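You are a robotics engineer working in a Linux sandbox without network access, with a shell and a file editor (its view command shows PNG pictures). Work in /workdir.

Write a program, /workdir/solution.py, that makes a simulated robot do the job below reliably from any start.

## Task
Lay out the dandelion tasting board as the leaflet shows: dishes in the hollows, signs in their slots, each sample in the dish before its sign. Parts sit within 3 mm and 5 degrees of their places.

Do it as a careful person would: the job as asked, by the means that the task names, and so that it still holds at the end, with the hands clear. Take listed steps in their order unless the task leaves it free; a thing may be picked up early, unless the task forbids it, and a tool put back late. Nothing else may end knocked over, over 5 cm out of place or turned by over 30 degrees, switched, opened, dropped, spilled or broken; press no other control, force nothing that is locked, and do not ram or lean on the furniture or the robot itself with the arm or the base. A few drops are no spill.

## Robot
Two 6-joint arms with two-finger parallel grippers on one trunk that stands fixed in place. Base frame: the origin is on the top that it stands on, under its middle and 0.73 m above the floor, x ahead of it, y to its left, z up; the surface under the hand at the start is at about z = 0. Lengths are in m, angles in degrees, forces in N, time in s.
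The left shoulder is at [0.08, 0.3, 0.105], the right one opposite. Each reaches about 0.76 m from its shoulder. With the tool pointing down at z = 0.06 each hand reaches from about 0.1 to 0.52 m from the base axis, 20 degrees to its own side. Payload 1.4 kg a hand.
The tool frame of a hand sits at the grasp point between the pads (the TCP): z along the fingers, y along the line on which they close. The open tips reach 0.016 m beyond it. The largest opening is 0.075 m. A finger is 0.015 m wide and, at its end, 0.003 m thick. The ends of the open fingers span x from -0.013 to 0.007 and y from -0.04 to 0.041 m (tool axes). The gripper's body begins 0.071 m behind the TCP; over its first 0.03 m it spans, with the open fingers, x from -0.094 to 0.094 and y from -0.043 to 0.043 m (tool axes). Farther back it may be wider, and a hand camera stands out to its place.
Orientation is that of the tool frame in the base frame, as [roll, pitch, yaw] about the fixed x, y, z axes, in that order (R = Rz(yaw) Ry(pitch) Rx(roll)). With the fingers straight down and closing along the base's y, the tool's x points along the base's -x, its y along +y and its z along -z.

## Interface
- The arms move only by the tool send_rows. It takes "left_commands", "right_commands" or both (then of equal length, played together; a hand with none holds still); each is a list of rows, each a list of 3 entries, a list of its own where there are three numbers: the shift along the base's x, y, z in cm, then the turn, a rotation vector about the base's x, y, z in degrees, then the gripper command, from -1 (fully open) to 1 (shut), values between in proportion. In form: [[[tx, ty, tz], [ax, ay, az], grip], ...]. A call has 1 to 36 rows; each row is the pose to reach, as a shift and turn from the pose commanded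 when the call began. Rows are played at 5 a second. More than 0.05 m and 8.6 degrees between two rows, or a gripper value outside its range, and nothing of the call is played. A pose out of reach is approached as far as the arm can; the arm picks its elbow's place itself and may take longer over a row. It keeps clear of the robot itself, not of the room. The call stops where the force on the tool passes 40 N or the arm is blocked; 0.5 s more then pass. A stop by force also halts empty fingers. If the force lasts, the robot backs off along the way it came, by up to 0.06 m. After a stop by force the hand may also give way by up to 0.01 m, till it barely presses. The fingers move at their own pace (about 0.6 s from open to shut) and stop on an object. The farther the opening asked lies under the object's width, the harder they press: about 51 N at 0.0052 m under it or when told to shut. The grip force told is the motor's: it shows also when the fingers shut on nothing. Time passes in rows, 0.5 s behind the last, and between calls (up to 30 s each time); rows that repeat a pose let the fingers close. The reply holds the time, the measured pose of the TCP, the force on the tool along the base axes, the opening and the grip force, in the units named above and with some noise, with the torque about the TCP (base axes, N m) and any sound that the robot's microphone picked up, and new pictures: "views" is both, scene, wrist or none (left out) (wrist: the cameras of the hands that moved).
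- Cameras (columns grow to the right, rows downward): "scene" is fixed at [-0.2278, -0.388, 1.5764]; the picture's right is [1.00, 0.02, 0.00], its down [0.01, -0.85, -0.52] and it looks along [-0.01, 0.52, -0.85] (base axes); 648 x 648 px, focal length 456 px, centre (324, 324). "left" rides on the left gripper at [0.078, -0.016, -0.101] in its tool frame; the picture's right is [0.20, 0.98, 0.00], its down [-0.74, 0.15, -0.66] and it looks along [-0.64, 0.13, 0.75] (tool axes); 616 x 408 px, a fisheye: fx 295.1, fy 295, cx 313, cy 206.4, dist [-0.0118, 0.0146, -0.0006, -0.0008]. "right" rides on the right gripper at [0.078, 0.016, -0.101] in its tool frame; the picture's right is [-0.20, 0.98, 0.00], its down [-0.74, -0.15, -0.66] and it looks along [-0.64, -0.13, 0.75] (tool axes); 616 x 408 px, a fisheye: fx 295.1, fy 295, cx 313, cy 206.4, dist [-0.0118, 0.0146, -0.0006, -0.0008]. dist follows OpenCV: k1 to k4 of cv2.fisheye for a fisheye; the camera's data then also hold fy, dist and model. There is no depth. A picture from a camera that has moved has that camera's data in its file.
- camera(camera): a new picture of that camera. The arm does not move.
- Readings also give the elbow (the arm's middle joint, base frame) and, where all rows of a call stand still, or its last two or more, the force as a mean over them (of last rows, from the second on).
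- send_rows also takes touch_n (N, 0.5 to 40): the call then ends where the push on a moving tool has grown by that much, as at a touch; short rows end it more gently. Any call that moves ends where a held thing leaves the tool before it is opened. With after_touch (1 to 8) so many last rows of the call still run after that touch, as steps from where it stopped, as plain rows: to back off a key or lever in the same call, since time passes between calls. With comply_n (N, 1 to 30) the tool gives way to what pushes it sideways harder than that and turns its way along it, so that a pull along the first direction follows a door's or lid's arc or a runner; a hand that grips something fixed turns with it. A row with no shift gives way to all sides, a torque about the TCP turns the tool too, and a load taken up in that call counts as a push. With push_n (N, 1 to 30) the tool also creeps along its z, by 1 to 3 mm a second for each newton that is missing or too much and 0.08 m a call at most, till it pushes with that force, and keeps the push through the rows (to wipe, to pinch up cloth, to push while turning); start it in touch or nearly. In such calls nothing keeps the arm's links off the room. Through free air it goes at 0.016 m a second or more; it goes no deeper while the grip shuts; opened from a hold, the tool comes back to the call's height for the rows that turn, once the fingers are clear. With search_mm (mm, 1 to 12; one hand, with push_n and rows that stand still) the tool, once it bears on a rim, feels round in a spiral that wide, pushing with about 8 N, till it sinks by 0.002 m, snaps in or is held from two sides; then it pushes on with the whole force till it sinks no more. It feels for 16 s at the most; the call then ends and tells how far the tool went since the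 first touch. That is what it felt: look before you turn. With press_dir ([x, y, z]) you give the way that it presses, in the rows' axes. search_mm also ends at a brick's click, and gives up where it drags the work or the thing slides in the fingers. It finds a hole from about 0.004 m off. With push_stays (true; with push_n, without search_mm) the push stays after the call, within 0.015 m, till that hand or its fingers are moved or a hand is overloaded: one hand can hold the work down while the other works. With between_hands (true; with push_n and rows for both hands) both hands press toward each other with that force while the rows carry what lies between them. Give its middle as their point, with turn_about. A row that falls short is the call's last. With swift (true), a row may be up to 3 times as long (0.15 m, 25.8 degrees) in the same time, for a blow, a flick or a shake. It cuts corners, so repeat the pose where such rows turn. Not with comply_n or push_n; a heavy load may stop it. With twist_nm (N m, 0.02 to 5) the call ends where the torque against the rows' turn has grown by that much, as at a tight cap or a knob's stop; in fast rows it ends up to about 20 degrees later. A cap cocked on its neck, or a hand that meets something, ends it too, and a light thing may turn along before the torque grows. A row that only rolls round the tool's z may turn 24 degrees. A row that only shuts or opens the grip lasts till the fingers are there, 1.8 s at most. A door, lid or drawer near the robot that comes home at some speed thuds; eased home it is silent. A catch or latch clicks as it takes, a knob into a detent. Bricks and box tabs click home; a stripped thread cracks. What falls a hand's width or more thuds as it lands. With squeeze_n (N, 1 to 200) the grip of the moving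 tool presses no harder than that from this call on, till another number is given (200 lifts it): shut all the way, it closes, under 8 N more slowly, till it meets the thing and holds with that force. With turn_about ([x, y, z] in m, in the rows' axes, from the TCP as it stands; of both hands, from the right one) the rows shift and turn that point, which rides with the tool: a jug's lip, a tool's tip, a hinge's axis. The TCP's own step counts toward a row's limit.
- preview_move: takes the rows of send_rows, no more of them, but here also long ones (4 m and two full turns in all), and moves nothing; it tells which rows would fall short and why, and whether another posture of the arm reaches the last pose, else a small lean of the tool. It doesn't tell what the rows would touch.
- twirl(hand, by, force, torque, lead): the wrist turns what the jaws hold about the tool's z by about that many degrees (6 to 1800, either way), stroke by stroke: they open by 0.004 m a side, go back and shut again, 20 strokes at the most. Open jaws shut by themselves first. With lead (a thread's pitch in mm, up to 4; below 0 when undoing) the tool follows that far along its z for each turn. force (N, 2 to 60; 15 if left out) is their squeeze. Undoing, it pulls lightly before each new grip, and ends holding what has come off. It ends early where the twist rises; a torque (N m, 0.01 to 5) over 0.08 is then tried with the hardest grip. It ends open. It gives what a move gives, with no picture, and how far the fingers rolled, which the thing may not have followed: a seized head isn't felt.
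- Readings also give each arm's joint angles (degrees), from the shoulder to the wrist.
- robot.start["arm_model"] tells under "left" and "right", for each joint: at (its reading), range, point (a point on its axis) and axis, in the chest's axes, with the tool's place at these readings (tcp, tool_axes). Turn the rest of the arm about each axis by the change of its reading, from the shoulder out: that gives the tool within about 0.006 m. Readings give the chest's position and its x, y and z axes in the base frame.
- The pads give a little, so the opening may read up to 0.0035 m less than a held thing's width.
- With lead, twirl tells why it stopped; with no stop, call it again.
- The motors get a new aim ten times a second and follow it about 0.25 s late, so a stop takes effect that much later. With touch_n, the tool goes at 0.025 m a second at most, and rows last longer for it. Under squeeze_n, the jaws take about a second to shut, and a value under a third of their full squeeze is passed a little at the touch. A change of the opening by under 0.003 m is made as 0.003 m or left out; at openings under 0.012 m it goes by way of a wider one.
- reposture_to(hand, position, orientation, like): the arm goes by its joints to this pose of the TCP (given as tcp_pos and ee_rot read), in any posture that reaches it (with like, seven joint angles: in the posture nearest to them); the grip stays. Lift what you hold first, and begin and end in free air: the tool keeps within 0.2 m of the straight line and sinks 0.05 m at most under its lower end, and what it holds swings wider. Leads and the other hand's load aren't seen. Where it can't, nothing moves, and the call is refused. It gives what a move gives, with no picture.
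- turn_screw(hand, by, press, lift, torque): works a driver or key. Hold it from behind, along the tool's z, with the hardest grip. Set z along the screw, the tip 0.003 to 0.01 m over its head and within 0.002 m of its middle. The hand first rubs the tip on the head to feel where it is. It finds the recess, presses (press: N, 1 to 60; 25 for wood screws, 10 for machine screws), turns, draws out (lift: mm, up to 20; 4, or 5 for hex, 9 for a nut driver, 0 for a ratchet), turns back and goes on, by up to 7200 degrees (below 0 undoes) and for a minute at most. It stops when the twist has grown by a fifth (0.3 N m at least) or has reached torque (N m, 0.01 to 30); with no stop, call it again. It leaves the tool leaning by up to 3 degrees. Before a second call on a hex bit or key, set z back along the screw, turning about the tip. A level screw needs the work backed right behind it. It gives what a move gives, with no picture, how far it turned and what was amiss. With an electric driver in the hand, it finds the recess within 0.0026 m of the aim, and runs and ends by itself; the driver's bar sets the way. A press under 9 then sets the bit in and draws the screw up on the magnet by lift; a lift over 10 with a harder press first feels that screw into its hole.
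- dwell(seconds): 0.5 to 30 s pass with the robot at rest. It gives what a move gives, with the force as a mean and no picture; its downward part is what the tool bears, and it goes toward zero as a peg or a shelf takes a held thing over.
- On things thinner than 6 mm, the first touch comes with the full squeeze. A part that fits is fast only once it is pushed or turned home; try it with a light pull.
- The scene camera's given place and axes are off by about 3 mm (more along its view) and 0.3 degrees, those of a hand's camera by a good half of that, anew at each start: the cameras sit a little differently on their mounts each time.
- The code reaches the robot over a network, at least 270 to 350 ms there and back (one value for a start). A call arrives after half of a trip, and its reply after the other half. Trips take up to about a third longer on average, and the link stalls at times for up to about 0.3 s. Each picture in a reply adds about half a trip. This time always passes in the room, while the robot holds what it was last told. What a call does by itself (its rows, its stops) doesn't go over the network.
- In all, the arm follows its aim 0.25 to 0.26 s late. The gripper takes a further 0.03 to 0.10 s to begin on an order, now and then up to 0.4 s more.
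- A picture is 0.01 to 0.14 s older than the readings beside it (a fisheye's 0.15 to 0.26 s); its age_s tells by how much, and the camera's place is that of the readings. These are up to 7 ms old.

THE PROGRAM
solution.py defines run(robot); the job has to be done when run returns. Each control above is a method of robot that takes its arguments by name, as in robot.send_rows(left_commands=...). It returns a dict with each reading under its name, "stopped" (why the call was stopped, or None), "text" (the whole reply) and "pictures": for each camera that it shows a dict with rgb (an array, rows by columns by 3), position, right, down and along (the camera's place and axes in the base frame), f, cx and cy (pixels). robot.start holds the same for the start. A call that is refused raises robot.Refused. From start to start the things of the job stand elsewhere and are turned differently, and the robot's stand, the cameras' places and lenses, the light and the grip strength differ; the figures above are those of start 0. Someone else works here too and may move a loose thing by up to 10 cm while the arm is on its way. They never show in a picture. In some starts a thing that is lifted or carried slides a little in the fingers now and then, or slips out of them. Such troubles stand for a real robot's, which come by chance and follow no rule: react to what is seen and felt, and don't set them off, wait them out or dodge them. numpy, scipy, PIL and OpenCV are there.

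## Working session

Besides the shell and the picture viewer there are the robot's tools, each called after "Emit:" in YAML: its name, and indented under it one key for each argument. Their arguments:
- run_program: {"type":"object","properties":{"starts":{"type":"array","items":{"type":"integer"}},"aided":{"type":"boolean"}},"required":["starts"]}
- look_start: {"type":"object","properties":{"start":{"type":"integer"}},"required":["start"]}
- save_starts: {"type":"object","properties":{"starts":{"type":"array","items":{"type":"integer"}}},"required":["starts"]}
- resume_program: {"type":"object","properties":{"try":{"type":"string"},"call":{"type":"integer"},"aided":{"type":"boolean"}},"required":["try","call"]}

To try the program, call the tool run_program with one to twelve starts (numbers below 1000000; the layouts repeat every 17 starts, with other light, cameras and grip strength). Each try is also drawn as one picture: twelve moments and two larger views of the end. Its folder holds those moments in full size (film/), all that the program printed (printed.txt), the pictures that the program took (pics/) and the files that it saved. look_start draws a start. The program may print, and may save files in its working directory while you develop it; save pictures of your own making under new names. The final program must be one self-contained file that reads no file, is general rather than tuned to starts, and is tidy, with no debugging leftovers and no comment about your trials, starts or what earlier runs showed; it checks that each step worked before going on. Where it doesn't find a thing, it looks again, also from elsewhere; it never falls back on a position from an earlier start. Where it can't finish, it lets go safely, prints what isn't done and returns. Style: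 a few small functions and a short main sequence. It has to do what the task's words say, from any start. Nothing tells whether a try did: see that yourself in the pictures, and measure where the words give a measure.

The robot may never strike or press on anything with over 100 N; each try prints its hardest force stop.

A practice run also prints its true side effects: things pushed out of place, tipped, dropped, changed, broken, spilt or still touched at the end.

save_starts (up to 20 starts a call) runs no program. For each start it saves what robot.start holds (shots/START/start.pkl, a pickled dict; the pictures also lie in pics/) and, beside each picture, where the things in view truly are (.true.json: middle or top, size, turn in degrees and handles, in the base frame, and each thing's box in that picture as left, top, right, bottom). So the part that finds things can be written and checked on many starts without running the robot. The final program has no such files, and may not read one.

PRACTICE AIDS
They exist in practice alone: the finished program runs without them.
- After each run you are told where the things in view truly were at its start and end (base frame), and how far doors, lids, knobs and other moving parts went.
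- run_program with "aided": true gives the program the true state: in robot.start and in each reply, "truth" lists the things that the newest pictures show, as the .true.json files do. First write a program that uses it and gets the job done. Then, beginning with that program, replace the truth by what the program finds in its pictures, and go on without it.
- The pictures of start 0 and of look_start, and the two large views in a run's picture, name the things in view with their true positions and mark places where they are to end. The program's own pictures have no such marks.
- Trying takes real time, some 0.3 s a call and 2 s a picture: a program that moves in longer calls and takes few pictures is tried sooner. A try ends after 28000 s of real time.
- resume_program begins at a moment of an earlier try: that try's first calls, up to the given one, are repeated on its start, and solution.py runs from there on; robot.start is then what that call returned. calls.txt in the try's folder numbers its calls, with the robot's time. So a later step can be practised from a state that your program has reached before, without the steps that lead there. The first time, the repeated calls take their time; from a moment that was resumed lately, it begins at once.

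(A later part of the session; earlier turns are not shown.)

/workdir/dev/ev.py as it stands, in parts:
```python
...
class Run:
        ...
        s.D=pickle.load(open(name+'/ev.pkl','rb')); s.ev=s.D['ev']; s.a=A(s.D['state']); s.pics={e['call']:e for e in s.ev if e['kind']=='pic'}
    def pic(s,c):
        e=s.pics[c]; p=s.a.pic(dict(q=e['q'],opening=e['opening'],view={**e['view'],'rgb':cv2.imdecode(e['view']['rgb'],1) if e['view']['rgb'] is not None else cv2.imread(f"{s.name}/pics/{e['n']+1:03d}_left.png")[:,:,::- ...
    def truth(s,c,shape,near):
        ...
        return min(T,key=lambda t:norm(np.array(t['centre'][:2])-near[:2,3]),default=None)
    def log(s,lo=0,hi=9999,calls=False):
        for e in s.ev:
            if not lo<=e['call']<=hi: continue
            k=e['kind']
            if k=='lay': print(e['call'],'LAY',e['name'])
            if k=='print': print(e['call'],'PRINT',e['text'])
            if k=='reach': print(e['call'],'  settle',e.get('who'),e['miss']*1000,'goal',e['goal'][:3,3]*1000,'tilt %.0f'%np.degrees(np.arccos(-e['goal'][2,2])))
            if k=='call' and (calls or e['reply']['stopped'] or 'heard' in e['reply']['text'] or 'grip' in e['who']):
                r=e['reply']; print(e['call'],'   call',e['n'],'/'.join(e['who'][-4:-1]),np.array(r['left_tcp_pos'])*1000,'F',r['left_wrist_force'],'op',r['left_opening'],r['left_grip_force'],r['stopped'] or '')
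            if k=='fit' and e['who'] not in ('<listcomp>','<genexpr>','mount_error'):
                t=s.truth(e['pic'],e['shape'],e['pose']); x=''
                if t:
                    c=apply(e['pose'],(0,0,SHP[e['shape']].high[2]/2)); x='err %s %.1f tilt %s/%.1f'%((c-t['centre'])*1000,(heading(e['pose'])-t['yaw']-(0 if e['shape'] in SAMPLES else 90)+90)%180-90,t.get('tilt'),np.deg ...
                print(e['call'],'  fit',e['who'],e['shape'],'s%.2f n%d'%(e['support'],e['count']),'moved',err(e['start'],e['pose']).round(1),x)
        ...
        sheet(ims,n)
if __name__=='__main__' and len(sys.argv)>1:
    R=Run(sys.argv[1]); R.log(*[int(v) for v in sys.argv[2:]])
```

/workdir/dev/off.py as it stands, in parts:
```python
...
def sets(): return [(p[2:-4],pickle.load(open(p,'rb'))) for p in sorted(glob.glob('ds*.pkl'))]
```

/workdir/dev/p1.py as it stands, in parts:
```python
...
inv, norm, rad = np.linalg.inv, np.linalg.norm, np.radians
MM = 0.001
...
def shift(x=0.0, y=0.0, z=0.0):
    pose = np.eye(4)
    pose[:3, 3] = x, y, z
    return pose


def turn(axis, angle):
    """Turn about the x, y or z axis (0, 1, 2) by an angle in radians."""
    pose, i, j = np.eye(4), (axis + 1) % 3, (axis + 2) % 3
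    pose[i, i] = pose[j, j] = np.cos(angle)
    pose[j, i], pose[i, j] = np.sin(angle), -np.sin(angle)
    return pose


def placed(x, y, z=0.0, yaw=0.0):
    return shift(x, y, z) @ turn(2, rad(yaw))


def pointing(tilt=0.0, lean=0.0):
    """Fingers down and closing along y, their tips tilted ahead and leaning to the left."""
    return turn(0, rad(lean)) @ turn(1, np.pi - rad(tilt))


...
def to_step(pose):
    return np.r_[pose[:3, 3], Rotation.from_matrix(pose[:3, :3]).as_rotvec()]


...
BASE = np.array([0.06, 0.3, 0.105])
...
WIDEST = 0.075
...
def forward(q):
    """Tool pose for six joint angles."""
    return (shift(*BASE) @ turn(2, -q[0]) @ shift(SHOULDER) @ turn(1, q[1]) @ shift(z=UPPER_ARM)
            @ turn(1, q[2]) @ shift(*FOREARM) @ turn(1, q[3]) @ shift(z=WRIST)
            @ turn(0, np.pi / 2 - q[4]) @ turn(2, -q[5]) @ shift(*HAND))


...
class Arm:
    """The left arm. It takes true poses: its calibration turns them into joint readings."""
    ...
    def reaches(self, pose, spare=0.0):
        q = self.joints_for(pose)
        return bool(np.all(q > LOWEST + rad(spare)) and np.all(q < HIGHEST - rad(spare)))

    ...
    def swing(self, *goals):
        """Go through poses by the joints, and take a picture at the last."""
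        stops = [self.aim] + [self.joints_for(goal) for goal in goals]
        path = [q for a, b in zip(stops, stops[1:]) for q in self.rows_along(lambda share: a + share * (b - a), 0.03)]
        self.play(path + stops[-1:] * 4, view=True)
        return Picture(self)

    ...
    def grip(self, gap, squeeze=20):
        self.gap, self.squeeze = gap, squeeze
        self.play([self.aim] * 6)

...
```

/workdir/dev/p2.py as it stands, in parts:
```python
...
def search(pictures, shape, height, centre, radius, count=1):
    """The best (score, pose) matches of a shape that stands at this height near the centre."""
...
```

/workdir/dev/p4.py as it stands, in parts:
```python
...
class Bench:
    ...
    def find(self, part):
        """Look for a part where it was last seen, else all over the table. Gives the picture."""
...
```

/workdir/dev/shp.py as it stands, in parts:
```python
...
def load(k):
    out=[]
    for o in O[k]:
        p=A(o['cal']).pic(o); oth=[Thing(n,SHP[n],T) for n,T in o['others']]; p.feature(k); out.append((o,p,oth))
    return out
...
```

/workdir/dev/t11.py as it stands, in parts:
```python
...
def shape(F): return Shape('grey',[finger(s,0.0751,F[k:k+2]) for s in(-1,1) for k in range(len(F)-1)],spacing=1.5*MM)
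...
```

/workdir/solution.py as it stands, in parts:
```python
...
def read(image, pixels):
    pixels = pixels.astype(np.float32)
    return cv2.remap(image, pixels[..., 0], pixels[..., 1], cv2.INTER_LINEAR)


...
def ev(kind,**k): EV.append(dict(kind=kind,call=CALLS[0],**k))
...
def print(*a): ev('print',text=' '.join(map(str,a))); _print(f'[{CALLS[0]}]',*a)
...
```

```bash
cd /workdir/dev; python3 - <<'E'
s=open('ev.py').read()
s=s.replace("if k=='fit' and e['who'] not in ('<listcomp>','<genexpr>','mount_error'):","if k=='fit' and e['who'] not in ('<listcomp>','<genexpr>','mount_error','sightings') and e['pic']==e['call'] and fits:")
s=s.replace("def log(s,lo=0,hi=9999,calls=False):","def log(s,lo=0,hi=9999,fits=True,calls=False):")
open('ev.py','w').write(s)
E
python3 - <<'E'
exec(open('/workdir/dev/ev.py').read().replace("__name__=='__main__'","0"))
R=Run('013_start8')
for e in R.ev:
    if e['kind']=='call' and e['call'] in (90,91,92): print(e['reply']['text'][:900]); print(e['reply']['left_joint angles'])
E
tail -40 /workdir/runs/012_start3/solution.py | cut -c1-220
```

```text
t: 356.5
left_tcp_pos: [0.1293, 0.2, 0.0746]
left_ee_rot: [179.5, -31.1, 99.3]
left_wrist_force: [0.8, 0.6, 0.4]
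left_mean force: [-0.03, 0.5, -0.27]
left_wrist_torque: [-0.03, -0.05, 0.0]
left_opening: 0.0499
left_grip_force: 0.0
left_joint angles: [68.4, 6.3, 0.0, 123.1, 80.9, 96.8, -10.5]
left_elbow: [0.0779, 0.2539, 0.367]
right_tcp_pos: [0.3971, -0.2968, 0.1216]
right_ee_rot: [179.8, -1.3, -179.9]
right_wrist_force: [0.1, -0.1, 0.1]
right_mean force: [0.05, -0.03, -0.04]
right_wrist_torque: [-0.01, 0.0, -0.02]
right_opening: 0.075
right_grip_force: 0.1
right_joint angles: [0.4, 25.8, 0.0, 73.8, 81.7, 89.8, 0.3]
right_elbow: [0.1952, -0.2989, 0.343]
left joints allow a turn about the tool's z of: [90.0, -120.0]
chest position: [0.0001, 0.0001, 0.1049]
chest axes: [[1.0, 0.0, 0.0], [0.0, 1.0, 0.0], [0.0, 0.0, 1.0]]
[68.4, 6.3, 0.0, 123.1, 80.9, 96.8, -10.5]
t: 358.1
left_tcp_pos: [0.1292, 0.2, 0.069]
left_ee_rot: [179.4, -31.4, 99.0]
left_wrist_force: [0.3, 0.0, -0.2]
left_wrist_torque: [-0.01, 0.01, 0.0]
left_opening: 0.0499
left_grip_force: 0.0
left_joint angles: [68.6, 7.1, 0.0, 123.8, 79.7, 97.0, -10.6]
left_elbow: [0.0791, 0.2511, 0.3671]
left hand out of reach, approached as far as the arm can: row 2 (row 2: the arm would meet the robot's body; short by 0.007 m and 0.0 degrees)
right_tcp_pos: [0.3971, -0.2968, 0.1216]
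right_ee_rot: [179.8, -1.3, -179.9]
right_wrist_force: [-0.7, -0.4, -0.5]
right_wrist_torque: [-0.01, -0.01, -0.01]
right_opening: 0.075
right_grip_force: 0.1
right_joint angles: [0.4, 25.8, 0.0, 73.8, 81.7, 89.8, 0.3]
right_elbow: [0.1952, -0.2989, 0.343]
left joints allow a turn about the tool's z of: [110.0, -140.0]
chest position: [0.0001, 0.0001, 0.1049]
chest axes: [[1.0, 0.0, 0.0], [0.0, 1.0, 0.0], [0.0, 0.0, 1.0]
[68.6, 7.1, 0.0, 123.8, 79.7, 97.0, -10.6]
t: 359.4
left_tcp_pos: [0.1291, 0.2, 0.0689]
left_ee_rot: [179.5, -31.4, 98.9]
left_wrist_force: [0.1, -0.9, -0.2]
left_wrist_torque: [0.0, 0.02, 0.0]
left_opening: 0.0499
left_grip_force: 0.0
left_joint angles: [68.7, 7.1, 0.0, 123.8, 79.7, 96.9, -10.7]
left_elbow: [0.0791, 0.2511, 0.3671]
left hand out of reach, approached as far as the arm can: row 1 (row 1: the arm would meet the robot's body; short by 0.018 m and 3.0 degrees)
right_tcp_pos: [0.3971, -0.2968, 0.1216]
right_ee_rot: [179.8, -1.3, -179.9]
right_wrist_force: [0.3, 0.3, -0.3]
right_wrist_torque: [0.02, -0.01, -0.03]
right_opening: 0.075
right_grip_force: 0.1
right_joint angles: [0.4, 25.8, 0.0, 73.8, 81.7, 89.8, 0.3]
right_elbow: [0.1952, -0.2989, 0.343]
left joints allow a turn about the tool's z of: [110.0, -140.0]
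chest position: [0.0001, 0.0001, 0.1049]
chest axes: [[1.0, 0.0, 0.0], [0.0, 1.0, 0.0], [0.0, 0.0, 1.0]]
[68.7, 7.1, 0.0, 123.8, 79.7, 96.9, -10.7]
        stops = [self.aim] + [self.joints_for(goal) for goal in goals]
        self.play([q for a, b in zip(stops, stops[1:])
                   for q in self.rows_along(lambda share: a + share * (b - a), 0.03)])

    def slide(self, goal, pace=0.012):
        """Go to a pose along a straight line."""
        start = self.pose_at(self.aim)
        self.play(self.rows_along(lambda share: self.joints_for(between(start, goal, share)), pace))

    def reach(self, goal, within=0.7 * MM):
        """Slide to a pose and shake off the joints' friction until the tool stands there."""
        for _ in range(4):
            self.slide(goal)
            self.play([self.aim + SHAKE * k / 10 * (-1)**k for k in range(10, -1, -1)] + [self.aim])
            self.aim, self.slack = self.joints(), 0.0
            if apart(self.pose(), goal)[0] < within:
                return

    def grip(self, gap, squeeze=20):
        self.gap, self.squeeze = gap, squeeze
        self.play([self.aim] * 7)

    def look(self):
        self.play([self.aim] * 2, view=True)
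        return Picture(self)

import pickle,re
def run(robot):
    arm=Arm(robot); out=[]
    def P(a,r,z,roll,tilt): return placed(*BASE[:2],0,a)@shift(r,0,z)@turn(2,rad(roll))@pointing(tilt)
    arm.swing(P(0,.26,.12,0,0))
    for gap in (.035,.075):
        arm.grip(gap); o=forward(arm.aim)
        for a,z,roll,tilt in [(0,z,ro,0) for z in (.02,.05,.09) for ro in (0,30,60,90,105,-30,-60,-90,-105)]+[(a,.02,ro,0) for a in (-60,45) for ro in (0,60,90,-60,-90)]+[(0,.02,0,-10),(0,.02,0,10),(0,.13,0,0),(0,.16,0,0
            rs=np.arange(.24,.069,-.005); poses=[P(a,r,z,roll,tilt) for r in rs]
            rows=[[(100*(p-o)[:3,3]).tolist(),np.degrees(to_step(p@inv(o))[3:]).tolist(),1-2*gap/WIDEST] for p in poses]
            try: t=robot.preview_move(left_commands=rows)['text']
            except robot.Refused as e: t='REF '+str(e)
            out.append((gap,a,z,roll,tilt,t))
    pickle.dump(out,open('prev.pkl','wb')); print(out[0][-1][:500])
```

```bash
cd /workdir/dev; ls ../runs/013_start8/film; python3 - <<'E'
import cv2,glob,numpy as np
a=cv2.imread('/workdir/shots/8/pics/000_scene.png')[130:480,200:560]
f=sorted(glob.glob('/workdir/runs/013_start8/film/*'))
b=cv2.imread(f[8]); print(b.shape)
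c=cv2.imread('/workdir/runs/013_start8/pics/093_left.png')
a=cv2.resize(a,None,fx=2,fy=2,interpolation=cv2.INTER_CUBIC)
b=cv2.resize(b,(int(b.shape[1]*700/b.shape[0]),700)); c=cv2.resize(c,(int(616*350/408),350)); c=np.vstack([c,np.zeros_like(c)])
cv2.imwrite('m.png',np.hstack([a,b,c]))
E
```

```text
00_0s.png
01_20s.png
02_56s.png
03_115s.png
04_146s.png
05_177s.png
06_220s.png
07_266s.png
08_333s.png
09_392s.png
10_494s.png
11_537s.png
(400, 640, 3)[ WARN:0@0.029] global loadsave.cpp:275 findDecoder imread_('/workdir/runs/013_start8/pics/093_left.png'): can't open/read file: check file path/integrity
Traceback (most recent call last):
  File "<stdin>", line 7, in <module>
cv2.error: OpenCV(4.12.0) /io/opencv/modules/imgproc/src/resize.cpp:4208: error: (-215:Assertion failed) !ssize.empty() in function 'resize'
```

View /workdir/dev/m.png

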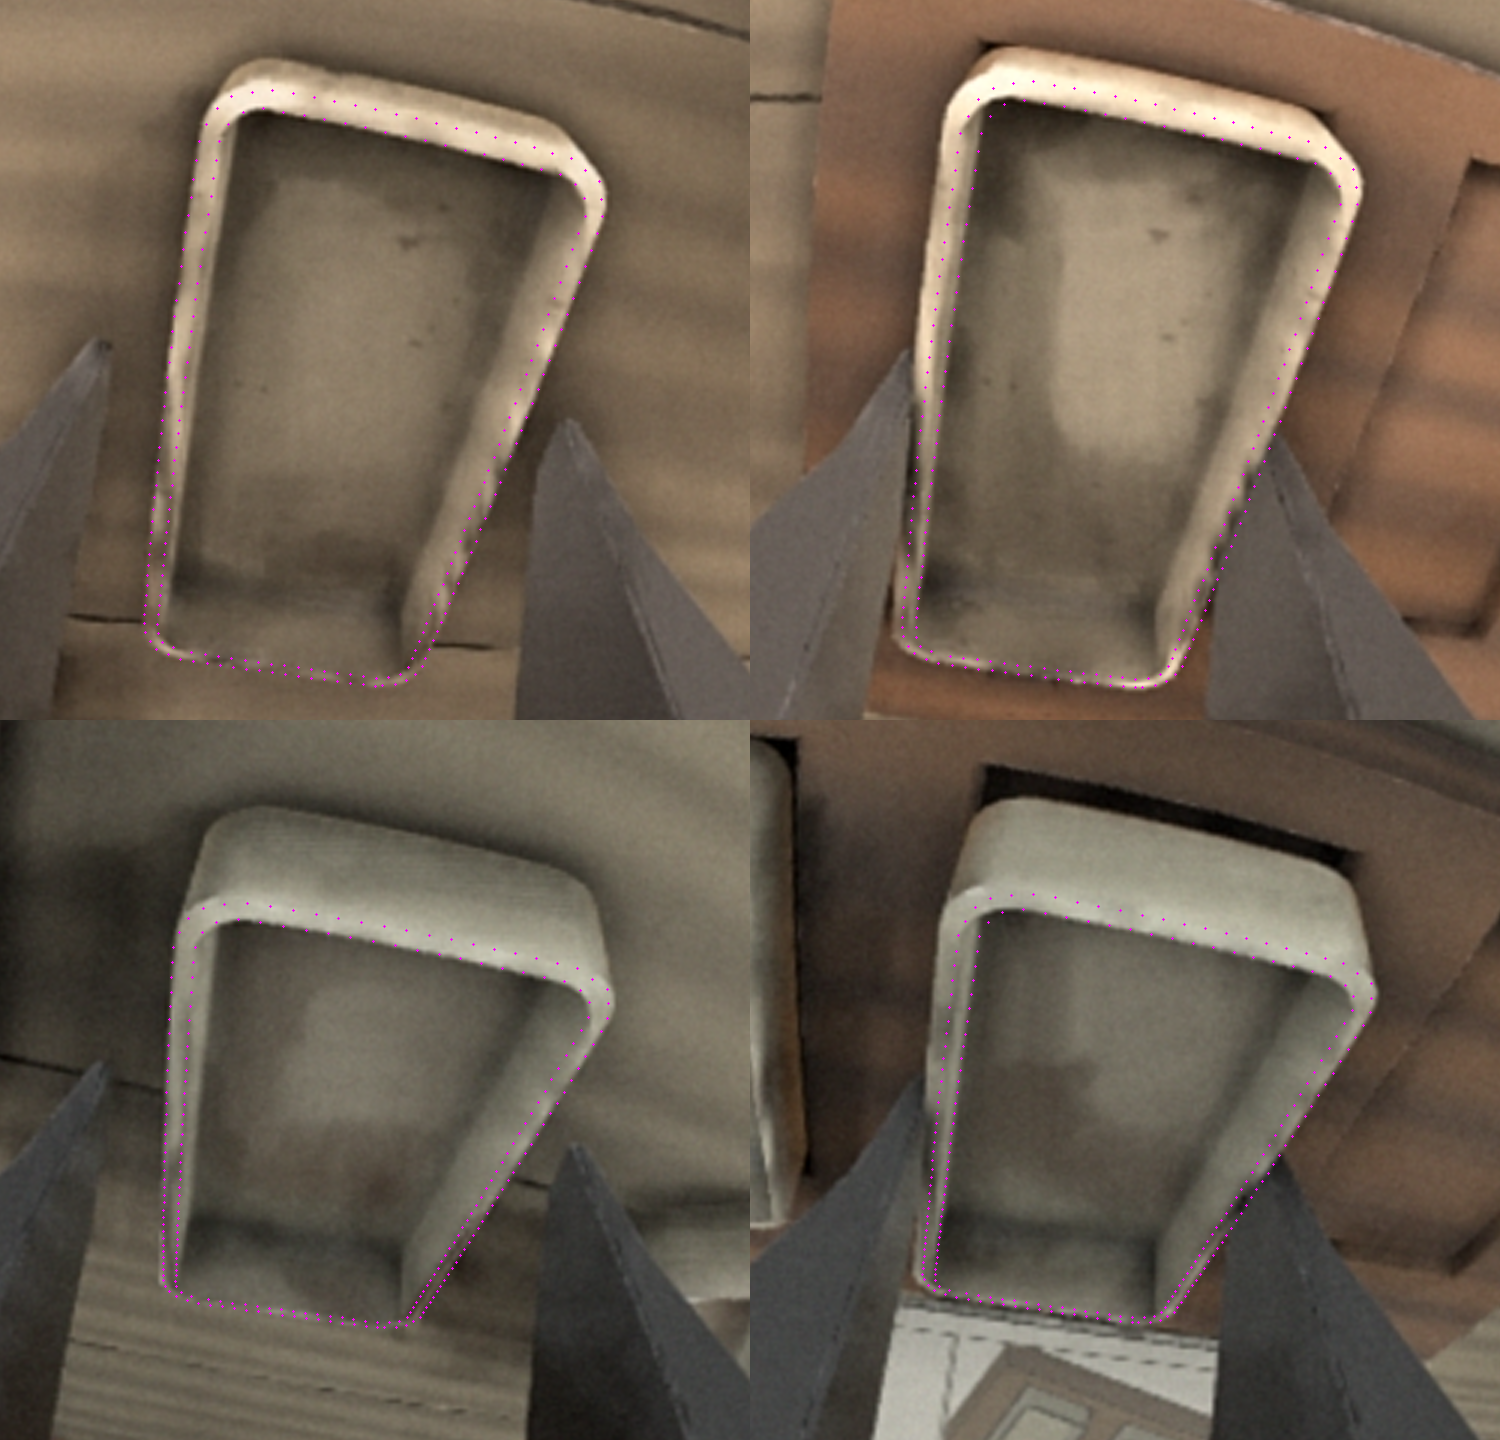

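```bash
cd /workdir/dev; ls ../runs/013_start8/pics | grep png | tr '\n' ' ' | cut -c1-900; echo; sed -n 1,3p ../runs/013_start8/calls.txt;  wc -l ../runs/013_start8/calls.txt; python3 - <<'E'
import pickle
D=pickle.load(open('/workdir/runs/013_start8/ev.pkl','rb'))
print([e['call'] for e in D['ev'] if e['kind']=='pic'])
E
ls -la ../runs/013_start8
```

```text
000_left.png 000_right.png 000_scene.png 001_left.png 003_left.png 004_left.png 006_left.png 007_left.png 009_left.png 010_left.png 012_left.png 013_left.png 015_left.png 016_left.png 018_left.png 019_left.png 021_left.png 022_left.png 024_left.png 025_left.png 027_left.png 028_left.png 030_left.png 035_left.png 037_left.png 038_left.png 040_left.png 041_left.png 043_left.png 044_left.png 046_left.png 047_left.png 048_left.png 050_left.png 051_left.png 052_left.png 054_left.png 059_left.png 060_left.png 061_left.png 063_left.png 067_left.png 069_left.png 070_left.png 071_left.png 073_left.png 074_left.png 075_left.png 080_left.png 081_left.png 082_left.png 084_left.png 085_left.png 086_left.png 087_left.png 090_left.png 091_left.png 092_left.png 097_left.png 098_left.png 099_left.png 101_left.png 102_left.png 103_left.png 108_left.png 109_left.png 110_left.png 112_left.png 116_left.png 1

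1 6.2 s send_rows
2 9.6 s send_rows
3 13.1 s send_rows
149 ../runs/013_start8/calls.txt
[1, 2, 3, 4, 5, 6, 7, 8, 9, 10, 11, 12, 13, 14, 15, 16, 17, 18, 19, 20, 24, 25, 26, 27, 28, 29, 30, 31, 32, 33, 34, 35, 36, 37, 41, 42, 43, 44, 48, 49, 50, 51, 52, 53, 54, 58, 59, 60, 61, 62, 63, 64, 66, 67, 68, 72, 73, 74, 75, 76, 77, 81, 82, 83, 84, 88, 89, 90, 91, 92, 93, 94, 99, 100, 101, 102, 103, 104, 109, 110, 111, 112, 113, 114, 119, 120, 121, 122, 123, 124, 129, 130, 131, 132, 133, 134, 139, 140, 141, 142, 143, 144]
total 1880
drwxr-xr-x  4 agent agent    4096 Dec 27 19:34 .
drwxr-xr-x 27 agent agent    4096 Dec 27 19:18 ..
-rw-r--r--  1 agent agent    3152 Jan  1  1970 calls.txt
-rw-r--r--  1 agent agent  708660 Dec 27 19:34 ev.pkl
drwxr-xr-x  2 agent agent    4096 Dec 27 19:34 film
-rw-r--r--  1 agent agent 1116229 Jan  1  1970 film.png
drwxr-xr-x  2 agent agent   12288 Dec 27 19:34 pics
-rw-r--r--  1 agent agent     418 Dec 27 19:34 printed.txt
-rw-r--r--  1 agent agent   59352 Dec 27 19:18 solution.py
```

```bash
cd /workdir/dev; python3 - <<'E'
s=open('ev.py').read()
s=s.replace("cv2.imread(f\"{s.name}/pics/{e['n']+1:03d}_left.png\")","cv2.imread(s.file(c))")
s=s.replace("    def pic(s,c):","    def file(s,c):\n        F=sorted((f for f in glob.glob(s.name+'/pics/*_left.png')),key=lambda f:int(os.path.basename(f).split('_')[0]))[1:]; return F[list(s.pics).index(c)]\n    def pic(s,c):")
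open('ev.py','w').write(s)
E
cat > evl.py <<'E'
exec(open('/workdir/dev/ev.py').read().replace("__name__=='__main__'","0"))
E
python3 - <<'E'
exec(open('/workdir/dev/evl.py').read())
R=Run('013_start8'); print(len(glob.glob(R.name+'/pics/*_left.png')),len(R.pics))
a=cv2.imread('/workdir/shots/8/pics/000_scene.png')[130:480,200:560]
f=sorted(glob.glob('/workdir/runs/013_start8/film/*'))
b=cv2.imread(f[9])
c=cv2.imread(R.file(93))
a=cv2.resize(a,None,fx=2,fy=2,interpolation=cv2.INTER_CUBIC)[:808-108]
cv2.imwrite('m.png',np.hstack([np.vstack([a,np.zeros((108,720,3),np.uint8)]),np.vstack([b[:,:616],c])]))
E
```

```text
103 102
```

View /workdir/dev/m.png

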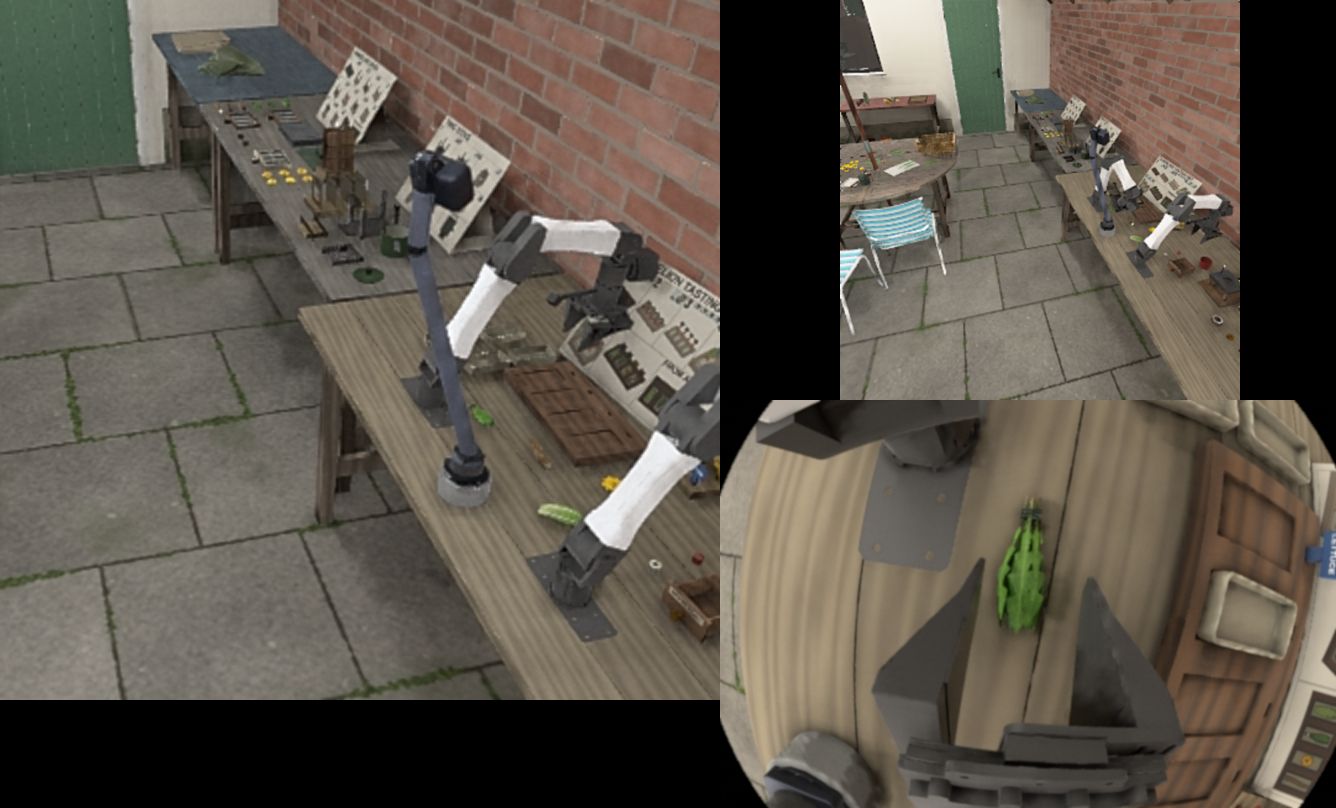

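```bash
cd /workdir/dev; cat p1.py > ../solution.py; cat >> ../solution.py <<'E'

import pickle,re
def run(robot):
    arm=Arm(robot); out=[]
    S=placed(0.143,0.216,0,-88)
    arm.swing(placed(*BASE[:2],0,-50)@shift(.22,0,.13)@pointing(0))
    arm.grip(0.04); o=forward(arm.aim)
    for flip in (0,180,-25,25,155,205):
      for off in (3,20):
        for lean in (0,-15,-30,15):
          for tilt in range(-50,51,10):
            tool=S@placed(0,0,0.007,0)@shift(off*MM)@turn(2,rad(flip))@pointing(tilt,lean*(1 if abs(flip)<90 else -1))@shift(z=-0.016)
            if not arm.reaches(tool): out.append((flip,off,lean,tilt,None)); continue
            poses=[shift(z=h)@tool for h in np.arange(0.12,-0.001,-0.01)]
            rows=[[(100*(p-o)[:3,3]).tolist(),np.degrees(to_step(p@inv(o))[3:]).tolist(),1-2*.04/WIDEST] for p in poses]
            try: t=robot.preview_move(left_commands=rows)['text']
            except robot.Refused as e: t='REF '+str(e)
            out.append((flip,off,lean,tilt,t))
    pickle.dump(out,open('prev.pkl','wb'))
E
```

```text
(no output)
```

Emit:
run_program:
  starts: [8]
  aided: true

```text
start 8: the program crashed; ended at 5 s after 1 calls; force stops 0; side effects: none; picture: runs/014_start8/film.png
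truly, at the start (base frame, m): tasting board middle [0.344, 0.172, 0.013], turned -92.0 degrees; tasting dish middle [0.248, 0.399, 0.011], turned -86.0 degrees; lettuce sign middle [0.438, -0.113, 0.038], turned -95.0 degrees; lettuce heart middle [0.146, -0.123, 0.014], turned -42.0 degrees; tasting dish middle [0.195, 0.507, 0.011], turned -105.0 degrees; leaf sign middle [0.499, -0.058, 0.038], turned -95.0 degrees; dandelion leaf sprig middle [0.143, 0.216, 0.01], turned -88.0 degrees; tasting dish middle [0.37, 0.399, 0.011], turned -93.0 degrees; flower sign middle [0.494, -0.118, 0.038], turned -95.0 degrees; dandelion bloom middle [0.291, -0.069, 0.009], turned -93.0 degrees; tasting dish middle [0.349, 0.51, 0.011], turned -82.0 degrees; root sign middle [0.443, -0.054, 0.038], turned -95.0 degrees; root stick middle [0.2, 0.059, 0.01], turned 86.0 degrees; spindle cap middle [0.327, -0.285, 0.009], turned -90.0 degrees; mill hopper middle [0.402, -0.405, 0.023], turned -90.0 degrees; tasting leaflet middle [0.564, 0.215, 0.133], turned -86.0 degrees
truly, at the end (base frame, m): tasting board middle [0.344, 0.172, 0.013], turned -92.0 degrees; tasting dish middle [0.248, 0.399, 0.011], turned -86.0 degrees; lettuce sign middle [0.438, -0.113, 0.038], turned -95.0 degrees; lettuce heart middle [0.146, -0.123, 0.014], turned -42.0 degrees; tasting dish middle [0.195, 0.507, 0.011], turned -105.0 degrees; leaf sign middle [0.499, -0.058, 0.038], turned -95.0 degrees; dandelion leaf sprig middle [0.143, 0.216, 0.01], turned -88.0 degrees; tasting dish middle [0.37, 0.399, 0.011], turned -93.0 degrees; flower sign middle [0.494, -0.118, 0.038], turned -95.0 degrees; dandelion bloom middle [0.291, -0.069, 0.009], turned -93.0 degrees; tasting dish middle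 [0.349, 0.51, 0.011], turned -82.0 degrees; root sign middle [0.443, -0.054, 0.038], turned -95.0 degrees; root stick middle [0.2, 0.059, 0.01], turned 86.0 degrees; spindle cap middle [0.327, -0.285, 0.009], turned -90.0 degrees; mill hopper middle [0.402, -0.405, 0.023], turned -90.0 degrees; spacer collar middle [0.237, -0.285, 0.008], turned -90.0 degrees
Traceback (most recent call last):
  File "solution.py", line 231, in run
    arm.swing(placed(*BASE[:2],0,-50)@shift(.22,0,.13)@pointing(0))
    ~~~~~~~~~^^^^^^^^^^^^^^^^^^^^^^^^^^^^^^^^^^^^^^^^^^^^^^^^^^^^^^
  File "solution.py", line 206, in swing
    return Picture(self)
           ^^^^^^^
NameError: name 'Picture' is not defined
```

```bash
cd /workdir/dev; python3 - <<'E'
import pickle,re,glob,collections
out=pickle.load(open(sorted(glob.glob('/workdir/runs/014*'))[0]+'/prev.pkl','rb'))
T=collections.OrderedDict(); why=collections.Counter()
for flip,off,lean,tilt,t in out:
    if t is None: s='  .'
    else:
        m=re.search(r'fall short: row ([\d, ]+)',t)
        rows=[int(v) for v in re.findall(r'\d+',m.group(1))] if m else []
        s=' ok' if not rows else '%3d'%(10*(14-min(rows))) + ('' if 13 in rows else '*')
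        why[re.sub(r'[\d.]+','N',t[t.find('('):])[:150] if m else t[:100]]+=1
    T.setdefault((flip,off,lean),[]).append(s)
for k,v in T.items():
    if any(x!='  .' for x in v): print('%4d %2d %3d'%k,' '.join(v))
for k,v in why.most_common(8): print(v,k)
E
```

```text
Traceback (most recent call last):
  File "<stdin>", line 2, in <module>
FileNotFoundError: [Errno 2] No such file or directory: '/workdir/runs/014_start8/prev.pkl'
```

```bash
cd /workdir/dev; sed -i 's/^import pickle,re$/import pickle,re\nPicture=lambda a:None/' ../solution.py; cat > t23.py <<'E'
import pickle,re,glob,collections,sys
out=pickle.load(open(sorted(glob.glob(f'/workdir/runs/{sys.argv[1]}*'))[0]+'/prev.pkl','rb'))
T=collections.OrderedDict(); why=collections.Counter()
for flip,off,lean,tilt,t in out:
    if t is None: s='  .'
    else:
        m=re.search(r'fall short: row ([\d, ]+)',t)
        rows=[int(v) for v in re.findall(r'\d+',m.group(1))] if m else []
        s=' ok' if not rows else '%3d'%(10*(14-min(rows))) + ('' if 13 in rows else '*')
        why[re.sub(r'[\d.]+','N',t[t.find('('):])[:150] if m else t[:100]]+=1
    T.setdefault((flip,off,lean),[]).append(s)
for k,v in T.items():
    if any(x!='  .' for x in v): print('%4d %2d %3d'%k,' '.join(v))
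for k,v in why.most_common(8): print(v,k)
E
```

```text
(no output)
```

Emit:
run_program:
  starts: [8]
  aided: true

```text
start 8: the program ran to its end; ended at 137 s after 363 calls; force stops 0; side effects: none; picture: runs/015_start8/film.png
truly, at the start (base frame, m): tasting board middle [0.344, 0.172, 0.013], turned -92.0 degrees; tasting dish middle [0.248, 0.399, 0.011], turned -86.0 degrees; lettuce sign middle [0.438, -0.113, 0.038], turned -95.0 degrees; lettuce heart middle [0.146, -0.123, 0.014], turned -42.0 degrees; tasting dish middle [0.195, 0.507, 0.011], turned -105.0 degrees; leaf sign middle [0.499, -0.058, 0.038], turned -95.0 degrees; dandelion leaf sprig middle [0.143, 0.216, 0.01], turned -88.0 degrees; tasting dish middle [0.37, 0.399, 0.011], turned -93.0 degrees; flower sign middle [0.494, -0.118, 0.038], turned -95.0 degrees; dandelion bloom middle [0.291, -0.069, 0.009], turned -93.0 degrees; tasting dish middle [0.349, 0.51, 0.011], turned -82.0 degrees; root sign middle [0.443, -0.054, 0.038], turned -95.0 degrees; root stick middle [0.2, 0.059, 0.01], turned 86.0 degrees; spindle cap middle [0.327, -0.285, 0.009], turned -90.0 degrees; mill hopper middle [0.402, -0.405, 0.023], turned -90.0 degrees; tasting leaflet middle [0.564, 0.215, 0.133], turned -86.0 degrees
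truly, at the end (base frame, m): tasting board middle [0.344, 0.172, 0.013], turned -92.0 degrees; tasting dish middle [0.248, 0.399, 0.011], turned -86.0 degrees; lettuce sign middle [0.438, -0.113, 0.038], turned -95.0 degrees; lettuce heart middle [0.146, -0.123, 0.014], turned -42.0 degrees; tasting dish middle [0.195, 0.507, 0.011], turned -105.0 degrees; leaf sign middle [0.499, -0.058, 0.038], turned -95.0 degrees; dandelion leaf sprig middle [0.143, 0.216, 0.01], turned -88.0 degrees; tasting dish middle [0.37, 0.399, 0.011], turned -93.0 degrees; flower sign middle [0.494, -0.118, 0.038], turned -95.0 degrees; dandelion bloom middle [0.291, -0.069, 0.009], turned -93.0 degrees; tasting dish middle [0.349, 0.51, 0.011], turned -82.0 degrees; root sign middle [0.443, -0.054, 0.038], turned -95.0 degrees; root stick middle [0.2, 0.059, 0.01], turned 86.0 degrees; spindle cap middle [0.327, -0.285, 0.009], turned -90.0 degrees; mill hopper middle [0.402, -0.405, 0.023], turned -90.0 degrees; spacer collar middle [0.237, -0.285, 0.008], turned -90.0 degrees
```

```bash
cd /workdir/dev; python3 t23.py 015
```

```text
   0  3   0 130* 130* 130* 130*  20  30  30  40  60  70   .
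   0  3 -15 130* 130* 130* 130* 130* 130* 130*  ok 130* 130 130
   0  3 -30 130* 130* 130* 130* 130* 130* 130* 130* 130* 130* 130*
   0  3  15 130* 130* 130 130  70  80  90  90  90  90   .
   0 20   0 130* 130* 130* 130*  10  30  40  40  60  80 130
   0 20 -15 130* 130* 130* 130* 130* 130*  ok  ok  ok  ok 130
   0 20 -30   . 130* 130* 130* 130* 130* 130* 130* 130* 130* 130*
   0 20  15 130* 130* 130* 130  50  70  90 100  90 100 120
 180  3   0 130 130 130 130 130   .   .   .   .   .   .
 180  3 -15 130 130 130 130 130 130   .   .   .   .   .
 180  3 -30 130 130 130 130 130* 130* 130*   .   .   .   .
 180  3  15 130 130 130 130 110   .   .   .   .   .   .
 180 20   0 130 130 130 130   .   .   .   .   .   .   .
 180 20 -15 130 130 130 130 130   .   .   .   .   .   .
 180 20 -30 130 130 130 130 130* 130*   .   .   .   .   .
 180 20  15 130 130 130 130   .   .   .   .   .   .   .
 -25  3   0 130 130* 130* 130* 130*  ok  ok  50 130   .   .
 -25  3 -15 130* 130* 130* 130* 130* 130* 130* 130* 130* 130*   .
 -25  3 -30 130* 130* 130* 130* 130* 130* 130* 130* 130* 130* 130*
 -25  3  15 130 130 130  40  30  60  70  80  90   .   .
 -25 20   0 130 130* 130* 130*  ok  ok  ok  ok  ok 130*   .
 -25 20 -15 130* 130* 130* 130* 130* 130* 130* 130* 130* 130*   .
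 -25 20 -30 130* 130* 130* 130* 130* 130* 130* 130* 130* 130* 130*
 -25 20  15 130 130 130  30  20  20  20  70  80 130   .
  25  3   0 130* 130* 130* 130 130  70  80 100 120 130 130
  25  3 -15 130* 130* 130* 130* 130  50  70  90 110 130 130
  25  3 -30   . 130* 130* 130* 130* 130* 130 130 130 130 130
  25  3  15 130* 130* 130* 130 130  80 100 120 130   .   .
  25 20   0 130* 130* 130* 130*  30  60  80 100 120 130   .
  25 20 -15 130* 130* 130* 130* 130*  40  70  90 110 130 130
  25 20 -30   . 130* 130* 130* 130* 130* 130  90 110 130 130
  25 20  15 130* 130* 130* 130*  20  60  90 110 130 130   .
 155  3   0 130* 130* 130* 130 130 130 130   .   .   .   .
 155  3 -15 130* 130* 130* 130* 130* 130* 130*   .   .   .   .
 155  3 -30 130* 130* 130* 130* 130* 130* 130* 130*   .   .   .
 155  3  15 130 130 130 130  90  80   .   .   .   .   .
 155 20   0 130* 130* 130* 130* 130* 130*   .   .   .   .   .
 155 20 -15 130* 130* 130* 130* 130* 130* 130*   .   .   .   .
 155 20 -30 130* 130* 130* 130* 130* 130* 130* 130*   .   .   .
 155 20  15 130 130  80  80  80  70   .   .   .   .   .
 205  3   0   .   . 130 130   .   .   .   .   .   .   .
 205  3 -15 130 130 130 130   .   .   .   .   .   .   .
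 205  3 -30 130 130 130 130 130   .   .   .   .   .   .
 205 20   0   .   . 130   .   .   .   .   .   .   .   .
 205 20 -15   .   . 130   .   .   .   .   .   .   .   .
 205 20 -30 130 130 130 130   .   .   .   .   .   .   .
190 (row N: joint N at its end (N is at the shoulder); short by N m and N degrees; another posture of the arm reaches the last pose)
75 (row N: the arm would meet the robot's body; short by N m and N degrees; no clear posture reaches the last pose from here; it does with the tool turne
57 (row N: joint N at its end (N is at the shoulder); short by N m and N degrees; no clear posture reaches the last pose from here; it does with the tool
14 (row N: the arm would meet the robot's body; short by N m and N degrees; no clear posture reaches the last pose from here)
12 every row is in reach
12 (row N: joint N at its end (N is at the shoulder); short by N m and N degrees; no clear posture reaches the last pose from here)
1 (row N: the arm would meet the robot's body; short by N m and N degrees; another posture of the arm reaches the last pose)
```

```bash
cd /workdir/dev; python3 - <<'E'
import pickle,re,glob
out=pickle.load(open(sorted(glob.glob('/workdir/runs/015*'))[0]+'/prev.pkl','rb'))
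T={}
for flip,off,lean,tilt,t in out:
    if flip in(0,-25) and lean in (0,-15) and t:
        m=re.search(r'fall short: row ([\d, ]+)',t); rows=[int(v) for v in re.findall(r'\d+',m.group(1))] if m else []
        T.setdefault((flip,off,lean),[]).append(f'{tilt}:'+''.join('x' if k in rows else '-' for k in range(1,14)))
for k,v in T.items(): print(k,' '.join(v[:9]))
print([t for f,o,l,ti,t in out if (f,o,l,ti)==(0,3,0,-30)])
print([t for f,o,l,ti,t in out if (f,o,l,ti)==(0,3,0,0)])
E
python3 - <<'E'
exec(open('/workdir/dev/evl.py').read())
R=Run('013_start8'); print(np.degrees(R.a.errors[:6]),R.a.errors[6:9]*1000)
R=Run('013_start12'); print(np.degrees(R.a.errors[:6]),R.a.errors[6:9]*1000)
for n,D in sets(): print(n,np.degrees(D['errors'][:6]))
E
```

```text
(0, 3, 0) -50:xxxxxxx------ -40:xxxxx-------- -30:xxx---------- -20:xx----------- -10:-----------xx 0:----------xxx 10:----------xxx 20:---------xxxx 30:-------xxxxxx
(0, 3, -15) -50:xxxxxxxxx---- -40:xxxxxxx------ -30:xxxxx-------- -20:xxxx--------- -10:xx----------- 0:x------------ 10:x------------ 20:------------- 30:x------------
(0, 20, 0) -50:xxxxxxxx----- -40:xxxxxx------- -30:xxxx--------- -20:xx----------- -10:------------x 0:----------xxx 10:---------xxxx 20:---------xxxx 30:-------xxxxxx
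(0, 20, -15) -50:xxxxxxxxx---- -40:xxxxxxx------ -30:xxxxx-------- -20:xxxx--------- -10:xx----------- 0:x------------ 10:------------- 20:------------- 30:-------------
(-25, 3, 0) -50:xxxxx-----xxx -40:xxxx--------- -30:xxx---------- -20:xx----------- -10:x------------ 0:------------- 10:------------- 20:--------xxxxx 30:xx-----xxxxxx
(-25, 3, -15) -50:xxxxxxx------ -40:xxxxxx------- -30:xxxxx-------- -20:xxxx--------- -10:xxx---------- 0:xxx---------- 10:xx----------- 20:xxx---------- 30:xxxx---------
(-25, 20, 0) -50:xxxxxx------x -40:xxxx--------- -30:xxx---------- -20:x------------ -10:------------- 0:------------- 10:------------- 20:------------- 30:-------------
(-25, 20, -15) -50:xxxxxxxx----- -40:xxxxxx------- -30:xxxxx-------- -20:xxxx--------- -10:xxx---------- 0:xx----------- 10:xx----------- 20:xx----------- 30:xxx----------
['left hand would fall short: row 1, 2, 3 (row 1: joint 4 at its end (1 is at the shoulder); short by 0.045 m and 23.0 degrees; another posture of the arm reaches the last pose)']
["left hand would fall short: row 11, 12, 13 (row 11: the arm would meet the robot's body; short by 0.013 m and 0.0 degrees; no clear posture reaches the last pose from here; it does with the tool turned by [-1.0, 15.0, 0.0] degrees about the base axes)"]
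[ 0.    0.52 -0.66  2.57  2.29 -4.53] [-0.   -0.   -2.16]
[-0.    0.78 -0.84  3.66  2.99  0.97] [ 0.   -0.   -0.83]
0 [ 0.15  0.25 -0.49 -0.55  1.95 -0.16]
11 [-0.52  0.78 -0.7   0.77 -1.18  2.32]
12 [ 0.13  0.62 -0.61  3.48  3.07  0.99]
15 [ 0.02  0.84 -0.16 -1.22  0.17 -0.88]
2 [-0.27  0.07 -0.3  -1.16 -0.24  0.45]
20 [-0.29  0.43 -0.6   3.57 -0.5   1.06]
5 [-0.19  0.91 -0.81  1.39 -1.65 -0.42]
8 [ 0.38  0.35 -0.33  2.24  2.41 -4.44]
9 [-0.4   0.78 -0.08 -0.92  0.14  4.48]
```

```bash
cd /workdir/dev; cat p1.py > ../solution.py; cat >> ../solution.py <<'E'

import pickle,re
Picture=lambda a:None
def run(robot):
    arm=Arm(robot); out=[]
    arm.swing(placed(*BASE[:2],0,-50)@shift(.22,0,.13)@pointing(0))
    for now in (0.075,0.02):
      arm.grip(now); o=forward(arm.aim)
      for gap in (0.075,0.02):
        for roll in (0,-60,-90):
            poses=[placed(*BASE[:2],0,-45)@shift(r,0,.023)@turn(2,rad(roll))@pointing(0) for r in np.arange(.2,.069,-.005)]
            rows=[[(100*(p-o)[:3,3]).tolist(),np.degrees(to_step(p@inv(o))[3:]).tolist(),1-2*gap/WIDEST] for p in poses]
            r=robot.preview_move(left_commands=rows); print(now,gap,roll,r['text'][26:40])
    print(r.keys())
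E
```

```text
(no output)
```

Emit:
run_program:
  starts: [8]
  aided: true

```text
start 8: the program ran to its end; ended at 17 s after 15 calls; force stops 0; side effects: none; picture: runs/016_start8/film.png
truly, at the start (base frame, m): tasting board middle [0.344, 0.172, 0.013], turned -92.0 degrees; tasting dish middle [0.248, 0.399, 0.011], turned -86.0 degrees; lettuce sign middle [0.438, -0.113, 0.038], turned -95.0 degrees; lettuce heart middle [0.146, -0.123, 0.014], turned -42.0 degrees; tasting dish middle [0.195, 0.507, 0.011], turned -105.0 degrees; leaf sign middle [0.499, -0.058, 0.038], turned -95.0 degrees; dandelion leaf sprig middle [0.143, 0.216, 0.01], turned -88.0 degrees; tasting dish middle [0.37, 0.399, 0.011], turned -93.0 degrees; flower sign middle [0.494, -0.118, 0.038], turned -95.0 degrees; dandelion bloom middle [0.291, -0.069, 0.009], turned -93.0 degrees; tasting dish middle [0.349, 0.51, 0.011], turned -82.0 degrees; root sign middle [0.443, -0.054, 0.038], turned -95.0 degrees; root stick middle [0.2, 0.059, 0.01], turned 86.0 degrees; spindle cap middle [0.327, -0.285, 0.009], turned -90.0 degrees; mill hopper middle [0.402, -0.405, 0.023], turned -90.0 degrees; tasting leaflet middle [0.564, 0.215, 0.133], turned -86.0 degrees
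truly, at the end (base frame, m): tasting board middle [0.344, 0.172, 0.013], turned -92.0 degrees; tasting dish middle [0.248, 0.399, 0.011], turned -86.0 degrees; lettuce sign middle [0.438, -0.113, 0.038], turned -95.0 degrees; lettuce heart middle [0.146, -0.123, 0.014], turned -42.0 degrees; tasting dish middle [0.195, 0.507, 0.011], turned -105.0 degrees; leaf sign middle [0.499, -0.058, 0.038], turned -95.0 degrees; dandelion leaf sprig middle [0.143, 0.216, 0.01], turned -88.0 degrees; tasting dish middle [0.37, 0.399, 0.011], turned -93.0 degrees; flower sign middle [0.494, -0.118, 0.038], turned -95.0 degrees; dandelion bloom middle [0.291, -0.069, 0.009], turned -93.0 degrees; tasting dish middle [0.349, 0.51, 0.011], turned -82.0 degrees; root sign middle [0.443, -0.054, 0.038], turned -95.0 degrees; root stick middle [0.2, 0.059, 0.01], turned 86.0 degrees; spindle cap middle [0.327, -0.285, 0.009], turned -90.0 degrees; mill hopper middle [0.402, -0.405, 0.023], turned -90.0 degrees; spacer collar middle [0.237, -0.285, 0.008], turned -90.0 degrees
0.075 0.075 0 : row 9, 10, 1
0.075 0.075 -60 : row 15, 16, 
0.075 0.075 -90 : row 12, 13, 
0.075 0.02 0 : row 9, 10, 1
0.075 0.02 -60 : row 15, 16, 
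0.075 0.02 -90 : row 12, 13, 
0.02 0.075 0 : row 9, 10, 1
0.02 0.075 -60 : row 22, 23, 
0.02 0.075 -90 : row 18, 19, 
0.02 0.02 0 : row 9, 10, 1
0.02 0.02 -60 : row 22, 23, 
0.02 0.02 -90 : row 18, 19, 
dict_keys(['stopped', 'text', 'left hand would fall short', 'truth', 'pictures'])
```

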